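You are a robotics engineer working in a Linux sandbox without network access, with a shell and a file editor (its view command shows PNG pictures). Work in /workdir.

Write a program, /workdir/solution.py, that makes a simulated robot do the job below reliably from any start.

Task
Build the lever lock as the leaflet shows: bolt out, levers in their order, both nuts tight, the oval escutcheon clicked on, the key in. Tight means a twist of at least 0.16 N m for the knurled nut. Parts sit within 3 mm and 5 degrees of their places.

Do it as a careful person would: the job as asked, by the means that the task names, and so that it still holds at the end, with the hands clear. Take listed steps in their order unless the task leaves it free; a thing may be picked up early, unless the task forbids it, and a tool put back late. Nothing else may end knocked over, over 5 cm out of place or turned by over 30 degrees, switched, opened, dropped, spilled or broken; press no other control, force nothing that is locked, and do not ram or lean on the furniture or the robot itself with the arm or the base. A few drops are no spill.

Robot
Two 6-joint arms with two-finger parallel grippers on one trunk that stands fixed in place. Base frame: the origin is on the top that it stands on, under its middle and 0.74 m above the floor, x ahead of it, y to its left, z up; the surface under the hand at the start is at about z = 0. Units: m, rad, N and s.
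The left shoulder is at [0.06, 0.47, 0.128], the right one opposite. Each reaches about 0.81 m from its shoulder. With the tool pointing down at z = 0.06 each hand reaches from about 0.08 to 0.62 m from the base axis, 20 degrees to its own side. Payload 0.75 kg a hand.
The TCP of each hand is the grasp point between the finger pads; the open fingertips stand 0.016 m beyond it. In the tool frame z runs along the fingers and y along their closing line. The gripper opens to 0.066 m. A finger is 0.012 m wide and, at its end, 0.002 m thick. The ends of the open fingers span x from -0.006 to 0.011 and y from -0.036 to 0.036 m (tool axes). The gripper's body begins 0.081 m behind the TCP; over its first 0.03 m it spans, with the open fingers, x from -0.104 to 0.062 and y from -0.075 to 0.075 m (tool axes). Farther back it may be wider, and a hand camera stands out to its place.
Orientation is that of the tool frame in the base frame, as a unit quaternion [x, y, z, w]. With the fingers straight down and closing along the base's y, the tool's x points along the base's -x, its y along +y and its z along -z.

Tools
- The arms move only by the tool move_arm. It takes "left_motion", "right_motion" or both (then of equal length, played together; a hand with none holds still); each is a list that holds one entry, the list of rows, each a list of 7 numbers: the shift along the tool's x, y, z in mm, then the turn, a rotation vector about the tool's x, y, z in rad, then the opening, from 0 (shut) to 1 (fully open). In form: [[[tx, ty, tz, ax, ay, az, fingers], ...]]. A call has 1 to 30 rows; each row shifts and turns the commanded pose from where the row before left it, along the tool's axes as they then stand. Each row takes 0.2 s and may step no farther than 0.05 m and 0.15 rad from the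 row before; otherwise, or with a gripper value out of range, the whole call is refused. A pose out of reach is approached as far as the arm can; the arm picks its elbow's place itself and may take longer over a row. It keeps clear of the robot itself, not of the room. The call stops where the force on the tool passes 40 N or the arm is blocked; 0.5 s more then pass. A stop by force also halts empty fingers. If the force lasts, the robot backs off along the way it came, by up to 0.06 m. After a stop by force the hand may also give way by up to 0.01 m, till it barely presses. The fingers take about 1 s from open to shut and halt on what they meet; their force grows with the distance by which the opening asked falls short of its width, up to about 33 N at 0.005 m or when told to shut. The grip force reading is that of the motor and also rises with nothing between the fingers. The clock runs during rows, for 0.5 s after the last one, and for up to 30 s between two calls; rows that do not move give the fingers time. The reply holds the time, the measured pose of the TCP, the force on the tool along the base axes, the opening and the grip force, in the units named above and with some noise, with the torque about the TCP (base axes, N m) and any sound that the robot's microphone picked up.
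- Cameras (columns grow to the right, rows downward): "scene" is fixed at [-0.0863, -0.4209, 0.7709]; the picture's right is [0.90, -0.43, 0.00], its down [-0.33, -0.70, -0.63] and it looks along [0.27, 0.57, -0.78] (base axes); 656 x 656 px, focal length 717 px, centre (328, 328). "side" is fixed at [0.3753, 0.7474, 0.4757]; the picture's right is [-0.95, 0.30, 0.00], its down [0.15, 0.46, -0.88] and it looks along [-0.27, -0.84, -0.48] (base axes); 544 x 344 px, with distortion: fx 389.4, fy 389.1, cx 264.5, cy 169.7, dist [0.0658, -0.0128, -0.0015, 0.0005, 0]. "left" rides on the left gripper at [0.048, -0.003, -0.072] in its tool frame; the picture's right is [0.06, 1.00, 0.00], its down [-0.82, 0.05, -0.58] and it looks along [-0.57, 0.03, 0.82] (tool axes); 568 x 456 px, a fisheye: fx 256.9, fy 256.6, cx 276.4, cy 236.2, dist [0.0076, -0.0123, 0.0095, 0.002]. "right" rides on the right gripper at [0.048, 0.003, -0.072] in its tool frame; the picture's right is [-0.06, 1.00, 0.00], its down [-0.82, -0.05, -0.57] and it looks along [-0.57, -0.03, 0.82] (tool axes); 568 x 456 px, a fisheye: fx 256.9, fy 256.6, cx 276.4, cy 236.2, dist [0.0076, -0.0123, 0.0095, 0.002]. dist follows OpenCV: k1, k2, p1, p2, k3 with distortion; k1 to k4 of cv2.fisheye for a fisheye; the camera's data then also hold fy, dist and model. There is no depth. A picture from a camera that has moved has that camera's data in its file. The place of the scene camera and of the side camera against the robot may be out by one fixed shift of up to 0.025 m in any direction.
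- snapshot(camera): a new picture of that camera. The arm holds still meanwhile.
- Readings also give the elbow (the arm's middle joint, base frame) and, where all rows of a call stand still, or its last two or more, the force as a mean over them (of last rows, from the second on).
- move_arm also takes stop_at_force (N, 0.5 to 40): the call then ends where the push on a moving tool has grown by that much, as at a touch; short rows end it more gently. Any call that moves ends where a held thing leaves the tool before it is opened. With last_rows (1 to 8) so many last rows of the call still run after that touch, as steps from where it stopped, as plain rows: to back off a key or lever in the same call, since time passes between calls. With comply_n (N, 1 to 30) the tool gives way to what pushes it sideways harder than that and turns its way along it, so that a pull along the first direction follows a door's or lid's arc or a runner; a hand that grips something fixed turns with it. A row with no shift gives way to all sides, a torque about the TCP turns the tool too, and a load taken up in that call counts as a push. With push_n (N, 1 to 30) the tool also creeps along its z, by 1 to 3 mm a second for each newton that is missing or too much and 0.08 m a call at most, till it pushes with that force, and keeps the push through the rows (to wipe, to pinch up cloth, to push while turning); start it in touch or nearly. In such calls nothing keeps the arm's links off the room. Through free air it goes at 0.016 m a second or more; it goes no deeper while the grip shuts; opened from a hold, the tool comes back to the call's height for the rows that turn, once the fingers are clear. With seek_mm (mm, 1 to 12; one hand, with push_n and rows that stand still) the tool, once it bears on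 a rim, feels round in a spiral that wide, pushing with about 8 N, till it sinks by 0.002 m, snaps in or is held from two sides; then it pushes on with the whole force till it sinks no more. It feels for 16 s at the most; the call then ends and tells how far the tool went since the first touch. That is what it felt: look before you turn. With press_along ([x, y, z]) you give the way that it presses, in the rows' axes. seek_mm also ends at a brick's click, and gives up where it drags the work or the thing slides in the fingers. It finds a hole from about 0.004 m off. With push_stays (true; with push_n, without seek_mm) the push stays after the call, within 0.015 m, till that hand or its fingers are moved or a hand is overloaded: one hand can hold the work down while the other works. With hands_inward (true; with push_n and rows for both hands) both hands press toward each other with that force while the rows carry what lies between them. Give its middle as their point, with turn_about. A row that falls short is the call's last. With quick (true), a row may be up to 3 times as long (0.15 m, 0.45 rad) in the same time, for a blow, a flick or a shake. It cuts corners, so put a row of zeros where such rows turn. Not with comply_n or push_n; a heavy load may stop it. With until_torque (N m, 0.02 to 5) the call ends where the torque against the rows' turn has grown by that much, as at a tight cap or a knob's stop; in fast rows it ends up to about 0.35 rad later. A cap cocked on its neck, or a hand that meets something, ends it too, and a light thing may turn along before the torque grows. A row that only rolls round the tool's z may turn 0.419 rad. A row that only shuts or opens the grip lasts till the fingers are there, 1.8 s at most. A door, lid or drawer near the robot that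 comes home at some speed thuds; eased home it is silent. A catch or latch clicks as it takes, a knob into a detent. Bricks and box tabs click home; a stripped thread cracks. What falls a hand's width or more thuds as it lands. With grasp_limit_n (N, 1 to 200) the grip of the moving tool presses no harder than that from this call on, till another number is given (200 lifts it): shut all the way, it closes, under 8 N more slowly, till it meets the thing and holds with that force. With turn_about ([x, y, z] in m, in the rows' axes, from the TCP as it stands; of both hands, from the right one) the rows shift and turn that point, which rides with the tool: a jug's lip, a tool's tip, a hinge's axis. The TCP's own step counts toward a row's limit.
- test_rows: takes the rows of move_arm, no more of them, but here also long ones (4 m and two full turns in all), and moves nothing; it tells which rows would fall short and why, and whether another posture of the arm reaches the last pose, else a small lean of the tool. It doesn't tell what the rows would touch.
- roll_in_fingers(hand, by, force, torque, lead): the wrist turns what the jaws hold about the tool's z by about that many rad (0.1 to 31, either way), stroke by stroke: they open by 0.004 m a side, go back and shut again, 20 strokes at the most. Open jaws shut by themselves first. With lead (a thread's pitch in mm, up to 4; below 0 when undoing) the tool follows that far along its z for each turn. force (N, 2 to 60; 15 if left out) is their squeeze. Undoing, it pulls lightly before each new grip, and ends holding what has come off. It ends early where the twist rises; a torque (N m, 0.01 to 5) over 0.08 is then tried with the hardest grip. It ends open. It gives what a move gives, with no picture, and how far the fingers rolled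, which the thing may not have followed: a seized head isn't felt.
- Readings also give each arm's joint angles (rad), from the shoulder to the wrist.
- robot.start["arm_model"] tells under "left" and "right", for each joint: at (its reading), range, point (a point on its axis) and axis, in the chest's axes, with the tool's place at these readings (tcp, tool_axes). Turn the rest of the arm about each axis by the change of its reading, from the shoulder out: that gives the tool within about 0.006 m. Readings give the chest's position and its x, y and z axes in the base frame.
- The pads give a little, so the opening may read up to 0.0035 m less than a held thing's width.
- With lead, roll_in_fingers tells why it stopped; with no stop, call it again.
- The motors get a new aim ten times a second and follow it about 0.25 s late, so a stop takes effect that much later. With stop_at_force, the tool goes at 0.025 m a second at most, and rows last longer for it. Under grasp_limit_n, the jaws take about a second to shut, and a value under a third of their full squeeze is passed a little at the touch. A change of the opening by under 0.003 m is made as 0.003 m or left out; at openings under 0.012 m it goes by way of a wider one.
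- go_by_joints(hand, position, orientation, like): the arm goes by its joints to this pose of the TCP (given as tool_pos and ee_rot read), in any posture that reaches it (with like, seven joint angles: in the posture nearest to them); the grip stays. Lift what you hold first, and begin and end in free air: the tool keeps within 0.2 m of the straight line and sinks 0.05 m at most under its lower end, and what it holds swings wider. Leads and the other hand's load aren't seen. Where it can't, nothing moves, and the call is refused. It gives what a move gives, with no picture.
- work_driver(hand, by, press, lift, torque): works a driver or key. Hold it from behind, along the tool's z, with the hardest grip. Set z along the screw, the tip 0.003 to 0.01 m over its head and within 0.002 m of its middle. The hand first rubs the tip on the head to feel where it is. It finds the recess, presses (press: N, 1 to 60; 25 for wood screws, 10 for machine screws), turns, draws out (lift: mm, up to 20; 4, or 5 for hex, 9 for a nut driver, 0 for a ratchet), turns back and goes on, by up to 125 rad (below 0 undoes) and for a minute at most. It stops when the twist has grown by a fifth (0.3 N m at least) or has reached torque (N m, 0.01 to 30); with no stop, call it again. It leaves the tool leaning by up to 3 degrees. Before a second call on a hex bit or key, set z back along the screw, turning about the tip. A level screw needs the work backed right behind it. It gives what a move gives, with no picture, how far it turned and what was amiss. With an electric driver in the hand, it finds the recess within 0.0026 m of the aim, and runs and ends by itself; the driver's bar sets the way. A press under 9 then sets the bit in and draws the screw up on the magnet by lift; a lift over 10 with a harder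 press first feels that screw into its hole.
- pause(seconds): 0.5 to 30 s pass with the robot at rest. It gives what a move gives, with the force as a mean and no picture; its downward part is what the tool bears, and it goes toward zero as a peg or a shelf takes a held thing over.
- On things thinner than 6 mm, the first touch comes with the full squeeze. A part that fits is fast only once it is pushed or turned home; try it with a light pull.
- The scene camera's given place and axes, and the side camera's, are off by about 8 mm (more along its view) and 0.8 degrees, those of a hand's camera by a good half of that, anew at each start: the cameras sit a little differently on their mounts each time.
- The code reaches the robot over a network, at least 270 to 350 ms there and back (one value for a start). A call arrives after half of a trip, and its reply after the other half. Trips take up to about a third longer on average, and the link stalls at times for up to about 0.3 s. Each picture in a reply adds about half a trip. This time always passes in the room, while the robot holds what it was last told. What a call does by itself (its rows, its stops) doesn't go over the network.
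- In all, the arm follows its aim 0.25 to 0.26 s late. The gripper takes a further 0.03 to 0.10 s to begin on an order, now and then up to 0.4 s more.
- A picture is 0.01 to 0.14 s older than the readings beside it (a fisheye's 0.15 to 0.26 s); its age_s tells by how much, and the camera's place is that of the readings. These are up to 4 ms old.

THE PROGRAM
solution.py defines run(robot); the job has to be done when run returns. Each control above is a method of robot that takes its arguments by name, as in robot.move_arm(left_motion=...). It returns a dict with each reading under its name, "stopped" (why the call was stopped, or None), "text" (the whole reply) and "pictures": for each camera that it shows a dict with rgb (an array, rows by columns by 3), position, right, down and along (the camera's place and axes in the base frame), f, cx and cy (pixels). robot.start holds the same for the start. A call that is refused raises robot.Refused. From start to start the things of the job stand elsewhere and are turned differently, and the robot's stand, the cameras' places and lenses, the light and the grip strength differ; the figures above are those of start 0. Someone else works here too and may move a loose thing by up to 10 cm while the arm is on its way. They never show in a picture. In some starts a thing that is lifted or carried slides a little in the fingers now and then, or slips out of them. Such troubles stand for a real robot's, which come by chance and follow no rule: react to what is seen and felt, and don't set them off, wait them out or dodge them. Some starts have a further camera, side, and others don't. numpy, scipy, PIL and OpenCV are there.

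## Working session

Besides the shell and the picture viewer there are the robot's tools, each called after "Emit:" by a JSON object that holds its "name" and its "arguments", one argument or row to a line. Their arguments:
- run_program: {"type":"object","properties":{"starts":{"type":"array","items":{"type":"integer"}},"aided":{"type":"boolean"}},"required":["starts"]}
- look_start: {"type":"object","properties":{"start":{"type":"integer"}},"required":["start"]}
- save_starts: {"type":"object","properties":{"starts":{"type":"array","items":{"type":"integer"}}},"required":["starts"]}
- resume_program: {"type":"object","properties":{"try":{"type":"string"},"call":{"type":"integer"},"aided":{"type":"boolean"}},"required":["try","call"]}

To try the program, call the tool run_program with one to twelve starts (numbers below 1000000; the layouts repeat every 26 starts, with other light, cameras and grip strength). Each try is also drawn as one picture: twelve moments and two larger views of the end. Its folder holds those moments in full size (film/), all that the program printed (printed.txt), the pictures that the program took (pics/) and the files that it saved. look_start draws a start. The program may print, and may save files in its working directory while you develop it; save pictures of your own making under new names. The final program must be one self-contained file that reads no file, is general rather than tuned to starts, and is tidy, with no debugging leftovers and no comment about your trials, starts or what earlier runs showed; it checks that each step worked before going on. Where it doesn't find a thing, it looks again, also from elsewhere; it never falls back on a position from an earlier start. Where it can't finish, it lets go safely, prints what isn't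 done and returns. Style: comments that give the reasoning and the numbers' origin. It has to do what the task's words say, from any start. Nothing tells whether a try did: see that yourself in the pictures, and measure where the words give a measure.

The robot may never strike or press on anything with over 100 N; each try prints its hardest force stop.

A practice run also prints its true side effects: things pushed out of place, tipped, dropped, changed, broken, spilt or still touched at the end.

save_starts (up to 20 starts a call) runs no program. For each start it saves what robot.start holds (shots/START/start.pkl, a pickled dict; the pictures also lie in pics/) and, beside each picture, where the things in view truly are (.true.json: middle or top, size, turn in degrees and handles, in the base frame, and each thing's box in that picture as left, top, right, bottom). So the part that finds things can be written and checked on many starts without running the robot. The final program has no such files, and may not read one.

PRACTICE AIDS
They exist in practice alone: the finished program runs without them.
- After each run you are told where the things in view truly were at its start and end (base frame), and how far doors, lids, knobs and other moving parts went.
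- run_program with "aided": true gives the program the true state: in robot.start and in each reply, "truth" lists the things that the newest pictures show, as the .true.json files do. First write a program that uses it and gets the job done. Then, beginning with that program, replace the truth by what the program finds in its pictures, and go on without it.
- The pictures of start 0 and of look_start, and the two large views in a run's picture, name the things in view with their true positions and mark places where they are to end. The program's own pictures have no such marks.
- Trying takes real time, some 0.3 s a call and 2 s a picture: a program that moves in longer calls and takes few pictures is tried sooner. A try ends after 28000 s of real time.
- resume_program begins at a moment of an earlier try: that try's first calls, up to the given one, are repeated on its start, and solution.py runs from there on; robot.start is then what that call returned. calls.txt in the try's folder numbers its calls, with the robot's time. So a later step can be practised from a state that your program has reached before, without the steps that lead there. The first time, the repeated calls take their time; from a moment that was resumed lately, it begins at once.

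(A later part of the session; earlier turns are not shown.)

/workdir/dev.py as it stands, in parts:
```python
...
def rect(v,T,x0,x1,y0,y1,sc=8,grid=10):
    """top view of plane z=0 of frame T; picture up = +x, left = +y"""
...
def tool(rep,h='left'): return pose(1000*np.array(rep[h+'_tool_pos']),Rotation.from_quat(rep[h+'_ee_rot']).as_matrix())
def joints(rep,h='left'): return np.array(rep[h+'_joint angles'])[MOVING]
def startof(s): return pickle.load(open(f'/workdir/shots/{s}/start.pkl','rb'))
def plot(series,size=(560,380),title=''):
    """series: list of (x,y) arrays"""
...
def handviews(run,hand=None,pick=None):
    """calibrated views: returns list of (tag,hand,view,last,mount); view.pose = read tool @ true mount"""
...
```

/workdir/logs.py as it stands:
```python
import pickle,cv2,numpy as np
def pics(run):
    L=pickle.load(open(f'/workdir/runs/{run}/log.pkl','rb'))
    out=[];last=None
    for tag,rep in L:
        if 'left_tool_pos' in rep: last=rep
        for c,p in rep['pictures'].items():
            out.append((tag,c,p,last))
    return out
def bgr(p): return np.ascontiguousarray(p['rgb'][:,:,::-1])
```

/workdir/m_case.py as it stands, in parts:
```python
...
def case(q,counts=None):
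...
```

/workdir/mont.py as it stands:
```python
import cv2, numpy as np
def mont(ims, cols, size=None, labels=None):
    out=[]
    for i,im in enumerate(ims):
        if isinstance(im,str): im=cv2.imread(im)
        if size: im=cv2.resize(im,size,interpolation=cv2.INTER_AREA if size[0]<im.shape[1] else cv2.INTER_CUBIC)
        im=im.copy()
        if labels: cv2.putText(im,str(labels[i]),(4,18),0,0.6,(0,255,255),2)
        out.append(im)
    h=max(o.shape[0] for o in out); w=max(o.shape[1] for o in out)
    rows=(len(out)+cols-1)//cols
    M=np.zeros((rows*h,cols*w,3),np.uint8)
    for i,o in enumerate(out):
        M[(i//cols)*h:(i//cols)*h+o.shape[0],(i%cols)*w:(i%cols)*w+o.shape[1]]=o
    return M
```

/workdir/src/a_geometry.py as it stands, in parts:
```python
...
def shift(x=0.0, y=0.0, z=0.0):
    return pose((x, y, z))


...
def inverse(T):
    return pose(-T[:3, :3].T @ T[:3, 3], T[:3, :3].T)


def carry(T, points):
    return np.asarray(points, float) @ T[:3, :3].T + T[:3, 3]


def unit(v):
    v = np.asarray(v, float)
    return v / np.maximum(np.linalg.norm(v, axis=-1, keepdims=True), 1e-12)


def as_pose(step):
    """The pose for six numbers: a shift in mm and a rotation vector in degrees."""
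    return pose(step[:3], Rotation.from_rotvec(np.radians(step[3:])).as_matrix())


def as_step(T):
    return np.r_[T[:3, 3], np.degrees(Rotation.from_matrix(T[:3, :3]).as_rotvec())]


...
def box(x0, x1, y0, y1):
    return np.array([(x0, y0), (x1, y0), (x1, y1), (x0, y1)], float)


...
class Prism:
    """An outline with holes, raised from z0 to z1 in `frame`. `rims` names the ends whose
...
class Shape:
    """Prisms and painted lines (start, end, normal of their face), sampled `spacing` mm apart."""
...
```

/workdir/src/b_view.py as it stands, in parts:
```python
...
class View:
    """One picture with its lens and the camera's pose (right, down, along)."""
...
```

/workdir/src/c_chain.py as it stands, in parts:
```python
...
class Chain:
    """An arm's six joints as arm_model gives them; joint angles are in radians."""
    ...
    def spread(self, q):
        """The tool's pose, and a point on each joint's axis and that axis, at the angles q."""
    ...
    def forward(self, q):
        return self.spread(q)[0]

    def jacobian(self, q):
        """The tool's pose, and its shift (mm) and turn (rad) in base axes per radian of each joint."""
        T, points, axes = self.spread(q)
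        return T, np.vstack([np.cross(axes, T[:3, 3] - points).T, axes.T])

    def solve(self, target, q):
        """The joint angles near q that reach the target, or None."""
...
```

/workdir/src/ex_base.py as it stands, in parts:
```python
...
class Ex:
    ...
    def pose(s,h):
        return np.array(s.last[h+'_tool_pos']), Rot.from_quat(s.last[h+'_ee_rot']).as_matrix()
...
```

```bash
cd /workdir; cat > t.py <<'E'
from dev import *
def tau(ch,r):
    T,J=ch.jacobian(joints(r)); return J.T@np.r_[np.array(r['left_wrist_force'])/1000,r['left_torque']]
ims=[]
L=pickle.load(open('runs/008_start0/log.pkl','rb')); ch=Chain(startof(0),'left')
R=[r for t,r in L if t=='tri' and 'left_tool_pos' in r]
e=np.array([1000*(r['cmd']-joints(r)) for r in R]); t=np.array([tau(ch,r) for r in R])
for i in range(6): ims.append(plot([(e[:,i],t[:,i])],title=f'j{i} tau vs cmd-q',size=(560,330)))
L=pickle.load(open('runs/010_start0/log.pkl','rb'))[3:]
R=[r for t,r in L]
e=np.array([1000*(r['cmd']-joints(r)) for r in R]); t=np.array([tau(ch,r) for r in R]); n=np.arange(len(R))
for i in range(6): ims.append(plot([(n[::2],e[::2,i]),(n[1::2],e[1::2,i])],title=f'j{i} e',size=(560,330)))
cv2.imwrite('v/a.png',mont(ims,3))
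for s in (0,13):
    L=pickle.load(open(f'runs/009_start{s}/log.pkl','rb')); ch=Chain(startof(s),'left')
    for tg,r in L:
        if tg in('down1','up2') and s==0: print(tg,(tool(r)[:3,3]-ch.forward(r['cmd'])[:3,3]).round(1),(1000*(r['cmd']-joints(r))).round(0),tau(ch,r).round(2))
E
python3 t.py
```

```text
down1 [ 1.4 -0.8  0.5] [-0. -2.  3.  3.  1. -1.] [-0.19 -0.22  0.06 -0.07  0.19  0.01]
down1 [ 1.6 -1.5  1.6] [-0. -1.  5.  3.  2. -1.] [ 0.07 -0.63 -0.94  0.02 -0.31 -0.  ]
down1 [ 1.7 -1.9  2.4] [-0.  0.  7.  3.  2. -1.] [ 0.22 -0.3  -0.57  0.07 -0.22 -0.01]
down1 [ 1.8 -2.2  3.1] [-0.  1.  7.  3.  1. -1.] [ 0.19 -0.67 -0.83  0.04 -0.22 -0.02]
down1 [ 1.8 -2.2  3.9] [-0.  2.  9.  3. -0. -1.] [ 0.15 -0.05 -0.33  0.06 -0.14  0.02]
down1 [ 1.5 -1.1  2.2] [-0.  3.  3.  3.  4. -1.] [-0.   -0.43 -0.35 -0.03 -0.02 -0.  ]
down1 [ 1.4 -1.3  2.3] [-0.  3.  5.  3.  0. -1.] [-0.03 -0.18  0.13 -0.05  0.22 -0.  ]
down1 [ 1.5 -1.4  3.1] [-0.  3.  7.  3. -1. -1.] [-0.15 -0.16 -0.32 -0.06 -0.13 -0.02]
down1 [ 1.6 -1.7  3.8] [-0.  4.  7.  3. -1. -1.] [ 0.37 -0.45 -0.39  0.17 -0.02  0.01]
down1 [ 1.6 -1.2  4.1] [-0.  5.  7.  3. -2. -1.] [ 0.01 -0.71 -0.87 -0.02 -0.25 -0.02]
down1 [ 1.6 -1.3  3.7] [-0.  6.  4.  3.  0. -1.] [ 0.02 -0.54 -0.49 -0.05 -0.05 -0.02]
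down1 [ 1.5 -1.2  4.3] [-0.  7.  6.  3. -3. -1.] [ 0.41 -0.06 -0.07  0.2  -0.03  0.01]
down1 [ 1.8 -1.9  4.4] [-0.  6.  8.  3. -1. -1.] [-0.21 -0.59 -0.42 -0.08 -0.02 -0.01]
down1 [ 1.7 -1.7  4.5] [-0.  5.  7.  3.  0. -1.] [ 0.09 -0.76 -0.49  0.03  0.03 -0.02]
down1 [ 1.8 -1.7  4.2] [-0.  5.  8.  3. -3. -1.] [-0.16 -0.28 -0.19 -0.1   0.01 -0.02]
down1 [ 1.8 -1.8  4.9] [-0.  5. 10.  3. -5. -1.] [-0.21 -0.35 -0.44 -0.14 -0.11 -0.02]
down1 [ 2.1 -2.3  5. ] [-0.  6. 12.  3. -4. -1.] [-0.23 -0.85 -0.72 -0.12 -0.07 -0.  ]
down1 [ 1.9 -2.2  5.4] [-0.  5. 12.  3. -4. -1.] [ 0.09 -0.95 -0.83  0.01 -0.15 -0.02]
down1 [ 1.9 -2.2  5.4] [-0.  6. 10.  3. -5. -1.] [ 0.04 -0.55 -0.53  0.02 -0.11 -0.03]
down1 [ 2.  -2.2  5.5] [-0.  5. 12.  3. -6. -1.] [-0.02 -0.18 -0.21 -0.01 -0.04 -0.  ]
up2 [ 1.6 -1.6  3.3] [-0.  3.  8.  3. -4. -1.] [-0.16 -0.05  0.44 -0.06  0.29  0.01]
up2 [ 1.5 -1.2  1.2] [-0.  1.  4.  3.  1. -1.] [ 0.2  -0.48 -0.63  0.07 -0.24 -0.01]
up2 [ 1.  -0.2 -0.9] [-0. -2. -1.  3.  3. -1.] [ 0.33 -0.01 -0.11  0.1  -0.11 -0.04]
up2 [ 0.4  0.9 -2.9] [-0. -4. -3.  3.  2. -1.] [ 0.19  0.66  1.07  0.07  0.42 -0.02]
up2 [ 0.1  1.4 -4.8] [-0. -6. -7.  3.  5. -1.] [-0.1   0.37  0.89  0.01  0.43  0.03]
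up2 [-0.3  2.4 -6.3] [-0. -8. -9.  3.  4. -1.] [-0.52  0.53  0.75 -0.24  0.24 -0.01]
up2 [-0.5  2.7 -6.6] [ -0. -11.  -8.   3.  -0.  -1.] [-0.1   0.73  0.74 -0.06  0.11  0.02]
up2 [-0.4  2.6 -7.2] [ -0. -13.  -8.   3.  -1.  -1.] [-0.09  0.87  0.66  0.01  0.05 -0.  ]
up2 [-0.7  2.9 -8.6] [ -0. -13. -10.   3.   2.  -1.] [ 0.21  0.75  0.59  0.03  0.02 -0.04]
up2 [-0.7  3.4 -8.9] [ -0. -13. -11.   3.   3.  -1.] [-0.04  0.81  0.72 -0.03  0.06  0.01]
```

View /workdir/v/a.png

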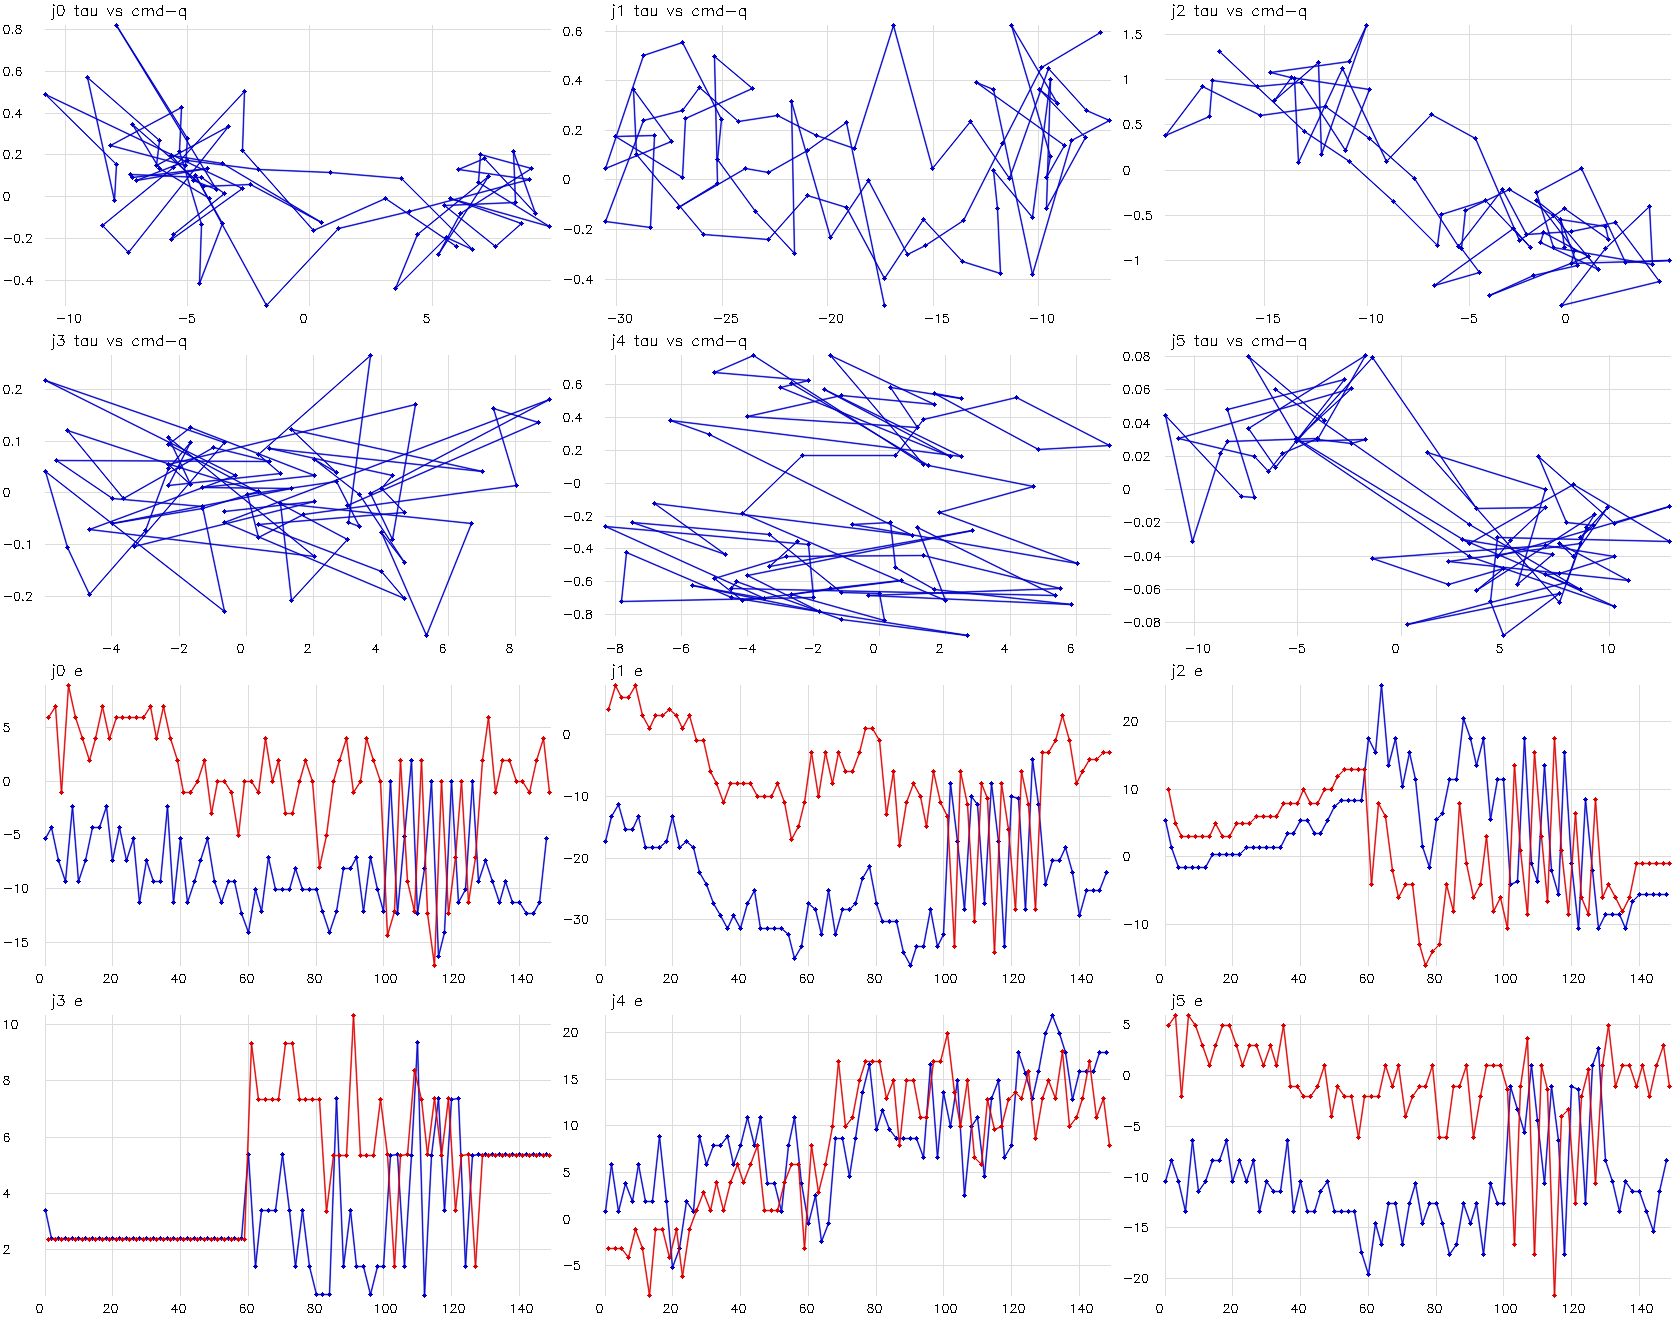

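```bash
cd /workdir; cat > t.py <<'E'
from dev import *
from m_case import case
from scipy.optimize import least_squares
Q,_=pickle.load(open('case_fit3.pkl','rb')); S=case(Q)
H=handviews('005_start2'); E=pickle.load(open('cams5.pkl','rb')); C=shift(261,130,12); st=startof(2)
def grav(ch,q):
    T,p,a=ch.spread(q); ms=[(1,.8,(p[1]+p[2])/2),(2,.75,(p[2]+p[4])/2),(5,.95,carry(T,(-15,0,-105)))]
    return np.array([sum(m*9.81*np.cross(c-p[i],-Z)@a[i]/1000 for k,m,c in ms if k>=i) for i in range(6)])
obs={'left':[],'right':[]}
for i,(tag,c,v,last,M) in enumerate(H):
    if i not in E: continue
    f=fit(S,v.pose@inverse(E[i])@C,[v],(3,2,1.5))
    if f.count>120 and f.support>.6:
        ch=Chain(st,c); q=ch.solve(tool(last,c),joints(last,c)); T=C@inverse(f.pose)@tool(last,c)
        obs[c].append((q,T)); print(i,c,round(f.support,2),int(f.count),1000*(ch.solve(T,q)-q),grav(ch,q),q)
for c in obs:
    ch=Chain(st,c); o=obs[c]
    for mode in (0,1,2):
        def res(x):
            r=[as_step(inverse(ch.forward(q+x[:6]+(mode>0)*x[6:12]*grav(ch,q))@as_pose(x[12:]*(mode>1)))@T)*(1,1,1,2,2,2) for q,T in o]
            return np.r_[np.concatenate(r),x[:6]/.1,x[6:12]/.05,x[12:]/3]
        s=least_squares(res,np.zeros(18)); print(c,mode,1000*s.x[:12],s.x[12:],'rms',(s.fun[:6*len(o)].reshape(-1,6)/(1,1,1,2,2,2)).std(0))
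E
python3 t.py
```

```text
0 left 0.85 832 [-29.13  -7.84   4.39  70.92  15.71 -17.96] [ 0.    5.96  3.87  0.12  0.07 -0.  ] [ 1.05  0.14  1.65 -0.    1.35  1.05]
1 left 0.87 746 [-28.01  -8.76   7.42  69.11   8.5  -18.53] [0.   6.36 3.69 0.11 0.08 0.  ] [0.99 0.24 1.71 0.   1.18 0.99]
2 left 0.84 808 [-24.01  -4.94   0.7   61.87  20.94 -11.33] [ 0.    7.09  3.61  0.04 -0.09 -0.  ] [ 1.11  0.39  1.5  -0.12  1.49 -0.44]
3 left 0.83 777 [-23.65  -1.79   0.36  57.69  21.54 -10.08] [ 0.    7.89  3.4   0.15 -0.35  0.  ] [ 1.17  0.6   1.25 -0.24  1.85 -0.41]
4 left 0.81 745 [-24.03  -8.43   4.61  61.06  13.69 -12.34] [ 0.    6.04  3.65 -0.12  0.02  0.  ] [ 1.    0.19  1.75 -0.01  1.21 -1.35]
5 left 0.82 749 [-23.16  -5.25  -0.01  56.85  16.63  -9.63] [ 0.    6.13  3.58 -0.11 -0.07 -0.  ] [ 0.99  0.22  1.71  0.    1.21 -2.16]
6 left 0.74 742 [-23.75  -7.18   4.36  58.64  13.88 -12.6 ] [ 0.    7.12  3.33 -0.34 -0.36  0.  ] [ 0.82  0.45  1.46  0.31  1.54 -2.38]
7 left 0.74 778 [-27.38  -7.    -1.11  57.09  24.27  -9.7 ] [ 0.    4.65  3.69 -0.28  0.26  0.  ] [ 0.84 -0.04  2.17  0.43  0.73 -1.01]
8 left 0.74 731 [-24.56  -9.96   4.74  68.22  12.4  -14.48] [ 0.    5.36  3.5   0.43 -0.02 -0.  ] [ 1.33  0.1   1.98 -0.51  1.01  1.6 ]
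9 left 0.83 791 [-26.46 -11.66   8.45  66.99   9.94 -12.6 ] [ 0.    6.18  3.57  0.09 -0.09 -0.  ] [1.07 0.23 1.69 0.01 1.21 2.3 ]
10 left 0.77 258 [-33.24   7.99 -13.06  68.55  30.64 -26.04] [ 0.    6.17  3.26 -0.04 -0.08  0.  ] [0.51 0.29 1.83 0.13 1.26 0.45]
11 left 0.75 346 [-33.42  -2.08  -3.27  68.6   22.02 -23.4 ] [ 0.    4.96  3.08 -0.04 -0.08 -0.  ] [0.62 0.11 2.09 0.16 1.16 0.54]
17 left 0.77 505 [-25.97  -9.33  10.9   66.68   7.54 -16.04] [ 0.    7.06  3.45 -0.08 -0.05 -0.  ] [1.13 0.41 1.62 0.25 1.24 1.03]
18 left 0.7 557 [-20.76 -14.38  14.98  62.51   5.07  -7.07] [ 0.    6.26  3.43  0.44 -0.11  0.  ] [ 1.55  0.27  1.8  -0.5   1.12  1.79]
19 left 0.7 128 [-74.13  64.41 -90.5  114.87 114.29   6.2 ] [ 0.    8.24  3.67 -0.08 -0.04 -0.  ] [1.23 0.62 1.27 0.25 1.36 1.15]
20 left 0.68 261 [-16.3  -10.27   0.73  70.03  18.32  -3.01] [ 0.    7.67  3.59  0.52 -0.14 -0.  ] [ 1.62  0.51  1.44 -0.55  1.28  1.81]
21 right 0.8 641 [ -6.14  20.39 -42.16  -3.83  51.46  18.74] [ 0.    8.46  3.85 -0.01 -0.01 -0.  ] [1.04 0.63 1.08 0.14 1.54 1.03]
22 right 0.74 746 [ -5.29  11.8  -24.05  -8.76  43.44  15.14] [ 0.    7.89  3.93 -0.06  0.13 -0.  ] [ 1.16  0.48  1.32 -0.    1.34 -0.43]
23 right 0.71 612 [ -3.91   5.9  -10.72   6.57  34.68  13.14] [ 0.    6.01  3.8  -0.26  0.34 -0.  ] [ 1.    0.16  1.96  0.48  0.63 -0.91]
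24 right 0.73 160 [ -7.26 -16.8   73.66  21.54 -30.23  13.43] [ 0.    9.86  3.81 -0.08 -0.05  0.  ] [0.9  1.09 0.34 0.22 1.87 0.91]
25 right 0.7 282 [-33.12 -89.51 165.88  47.98 -81.33  -9.54] [ 0.    9.87  3.77 -0.07 -0.06  0.  ] [0.9  1.12 0.27 0.19 1.93 0.8 ]
26 right 0.71 307 [ -9.74  17.28 -36.72  -5.14  62.94  16.82] [ 0.    7.69  4.   -0.3   0.31  0.  ] [ 0.87  0.43  1.52  0.36  0.89 -0.89]
29 right 0.75 417 [ -3.47  18.32 -37.3  -13.48  52.44  16.38] [ 0.    8.21  3.73  0.01 -0.02 -0.  ] [ 0.93  0.59  1.25 -0.11  1.44 -0.62]
30 right 0.7 335 [  7.72  24.68 -38.21 -21.69  49.55  46.54] [ 0.    6.01  3.54 -0.39  0.1   0.  ] [ 0.61  0.21  1.96  0.64  0.77 -1.39]
31 right 0.72 444 [ -3.38  16.18 -27.98 -10.63  44.63  16.2 ] [ 0.    6.72  3.46  0.01 -0.02 -0.  ] [ 1.02  0.35  1.69 -0.1   1.26 -0.51]
32 right 0.72 460 [ 16.65   6.24 -22.83 -35.13  29.28  65.59] [ 0.    4.3   3.29 -0.34  0.06 -0.  ] [ 0.64 -0.03  2.32  0.73  0.65 -1.47]
33 right 0.67 568 [  1.51  10.63 -22.72 -31.38  38.25  53.  ] [ 0.    2.78  3.82 -0.37  0.09 -0.  ] [ 0.92 -0.36  2.52  1.02  0.54 -1.44]
34 right 0.74 769 [ -6.8   12.77 -20.44 -11.    37.08  17.38] [ 0.    6.75  3.81  0.01 -0.02 -0.  ] [ 1.29  0.29  1.47 -0.06  1.55 -0.28]
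left 0 [-27.86  -5.12   1.84  65.47  15.47 -11.71   0.     0.     0.     0.     0.     0.  ] [0. 0. 0. 0. 0. 0.] rms [3.74 0.61 1.27 0.55 1.04 0.91]
left 1 [-27.79 -15.67  -3.14  64.03  17.58 -11.54   0.     1.64   1.01  24.34   1.65  -0.91] [0. 0. 0. 0. 0. 0.] rms [3.33 0.69 1.45 0.52 1.13 0.91]
left 2 [-26.28  -7.5    3.4   63.51   3.72  -7.97   0.     0.93   1.88   5.29 -15.91  -1.25] [-0.76 -0.16 -4.23  0.06  0.5   0.12] rms [3.27 0.66 1.31 0.52 1.08 0.88]
right 0 [ -3.98  11.87 -20.72  -6.15  37.12  20.18   0.     0.     0.     0.     0.     0.  ] [0. 0. 0. 0. 0. 0.] rms [1.47 1.81 3.81 1.19 0.39 0.2 ]
right 1 [ -4.94  12.62  -2.12  -7.06  34.65  17.14  -0.    -0.07  -5.01 -24.09  39.6    0.19] [0. 0. 0. 0. 0. 0.] rms [1.35 1.57 3.81 1.13 0.49 0.13]
right 2 [ -2.45  -6.54  -7.4  -15.72  22.07  16.11   0.     0.86  -0.5  -43.21  21.75  -0.13] [-0.18  0.07  2.21 -0.94  1.06  0.25] rms [1.14 1.54 3.82 0.96 0.46 0.13]
```

```bash
cd /workdir; cat > anch5.py <<'E'
from dev import *
from m_case import case
Q,_=pickle.load(open('case_fit3.pkl','rb')); S=case(Q)
def anchored():
    H=handviews('005_start2'); C=shift(261,130,12); st=startof(2)
    off={'left':np.array([-25,-8,4,62,14,-13])/1000,'right':np.array([-5,14,-27,-8,44,16])/1000}
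    B=Shape(S.prisms+[Prism(box(-141,129,-300,300),-12,0,rims='t')])
    V=[]
    for i,(tag,c,v,last,M) in enumerate(H):
        ch=Chain(st,c); q=ch.solve(tool(last,c),joints(last,c)); v.pose=inverse(C)@ch.forward(q+off[c])@M
        f=fit(B,np.eye(4),[v],(6,4,3,2,1.5),slack=(2,2,2,.4,.4,.4)); v.pose=inverse(f.pose)@v.pose; V.append(v)
        if __name__=='__main__': print(i,tag,round(f.support,2),int(f.count),as_step(f.pose))
    return V
if __name__=='__main__':
    V=anchored(); pickle.dump([v.pose for v in V],open('cams5b.pkl','wb'))
    cv2.imwrite('v/a.png',mont([rect(V[i],shift(z=z),-75,75,-85,85,4.5) for i,z in ((0,8),(3,8),(5,8),(9,8))],2))
E
python3 anch5.py
```

```text
0 case 0.78 1113 [ 1.49  0.17  0.06  0.2  -0.3  -0.11]
1 case 0.84 854 [ 0.26  0.67  0.51  0.29 -0.11 -0.04]
2 case 0.78 1140 [ 0.76 -0.79 -0.02 -0.48 -0.07 -0.08]
3 case 0.79 1003 [-0.11 -1.46  0.68 -0.63  0.18 -0.05]
4 case 0.74 1047 [ 0.09 -0.12 -0.21 -0.18  0.17  0.06]
5 case 0.76 908 [-0.81 -0.01  0.11 -0.33  0.24  0.04]
6 case 0.68 925 [-0.04 -0.6   0.71 -0.24  0.12  0.14]
7 case 0.68 1049 [-0.04 -1.16 -0.48 -0.36 -0.28  0.08]
8 case 0.69 885 [ 1.54  0.5   0.07  0.31 -0.31  0.  ]
9 case 0.76 1109 [ 0.76  0.29 -0.28  0.43  0.   -0.2 ]
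10 red 0.73 346 [-1.47 -0.81 -0.89  0.13 -0.35  0.2 ]
11 purple 0.7 472 [-1.4   0.01 -1.12  0.26 -0.37 -0.1 ]
12 white 0.69 443 [-1.31 -0.6  -1.21  0.34 -0.44 -0.08]
13 green 0.67 336 [-1.5  -1.71 -2.29  0.35 -0.45  0.13]
14 blue 0.72 233 [-2.94 -0.73 -1.87  0.22 -0.45 -0.05]
15 black 0.74 125 [-2.57 -0.16 -1.17 -0.    0.06  0.11]
16 blackside 0.55 174 [-1.28 -0.58 -2.91  0.45  0.06  0.06]
17 ward 0.72 794 [ 1.26 -0.39  0.87  0.15 -0.47 -0.08]
18 ward 0.61 853 [ 0.81 -0.73  0.8   0.2  -0.82  0.02]
19 esc 0.64 472 [ 2.31 -0.83  1.87  0.12 -0.52 -0.01]
20 esc 0.46 583 [-1.73 -1.75  0.93  0.2   0.04  0.21]
21 cap 0.8 787 [-1.   -2.1  -1.78 -0.15 -0.16  0.16]
22 cap 0.72 1125 [ 0.08  1.14 -0.37  0.17  0.08  0.01]
23 cap 0.64 928 [ 1.91  1.41 -0.42 -0.14 -0.53  0.3 ]
24 bolt 0.75 313 [ 0.11 -1.33  0.18  0.05 -0.38  0.34]
25 bolt 0.46 327 [ 0.1  -1.06  0.18 -0.47 -0.04 -0.64]
26 bolt 0.65 592 [-0.11  0.69 -0.19  0.26  0.14  0.28]
27 comb 0.83 261 [-1.31 -0.21 -0.01  0.25  0.11  0.36]
28 comb 0.74 252 [-0.6  -0.3  -1.49  0.6  -0.32  0.19]
29 nut 0.79 640 [-0.83 -0.16  0.54  0.16  0.36 -0.03]
30 nut 0.66 688 [ 0.8   2.23  2.79  0.66 -0.22  0.27]
31 nut 0.72 690 [ 0.62  1.26  0.99  0.3   0.04 -0.05]
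32 nut 0.67 857 [-0.53 -5.69  5.44  0.56 -0.14  0.31]
33 key 0.56 1009 [-1.82 -0.74  6.29  0.44 -0.74  0.39]
34 key 0.72 1343 [-1.67  2.18 -0.03  0.2   0.04  0.16]
```

View /workdir/v/a.png

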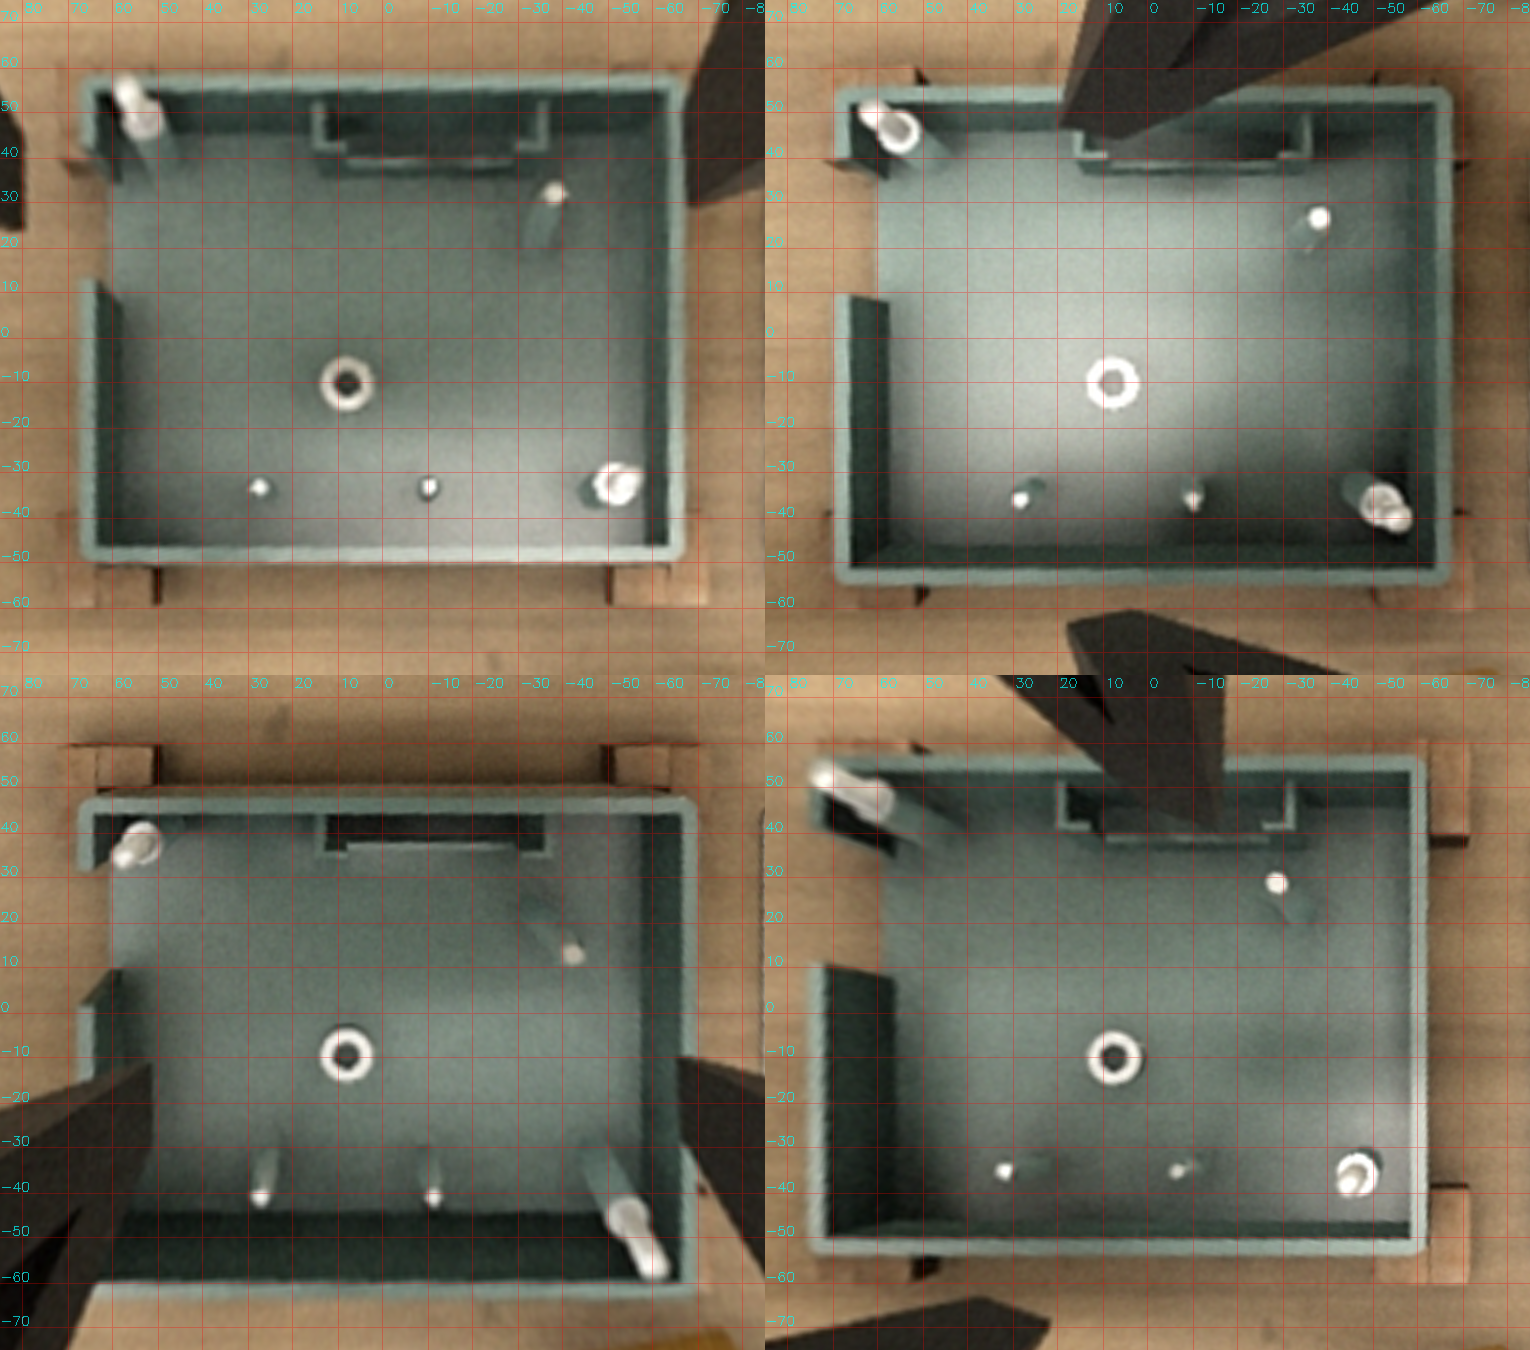

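```bash
cd /workdir; cat > t.py <<'E'
from dev import *
V=[View(p[2]) for p in pics('005_start2')]
for v,T in zip(V,pickle.load(open('cams5b.pkl','rb'))): v.pose=T
# vertical plane y=-250: picture up = z, left = x
def side(v,P,dirn,a,b,z0,z1,sc=6):
    d=unit(dirn); T=pose(P,np.column_stack([Z,d,np.cross(Z,d)])); return rect(v,T,z0,z1,a,b,sc)
ims=[side(V[i],(-78,-250,0),X,-40,40,-10,100) for i in (20,22,23,30,32,33,34)]
ims.append(rect(V[33],shift(-78,-250,22),-50,50,-40,40,6))
cv2.imwrite('v/a.png',mont(ims,4))
for i in (20,22,23,30,32,33,34): print(i,V[i].eye)
E
python3 t.py
```

```text
20 [-199.37 -134.53  108.32]
22 [ -14.09 -204.43  161.44]
23 [ -16.96 -270.88  113.51]
30 [  89.47 -366.66   97.56]
32 [   9.83 -400.8    88.66]
33 [ -89.67 -376.92  130.34]
34 [ -86.11 -249.6   217.64]
```

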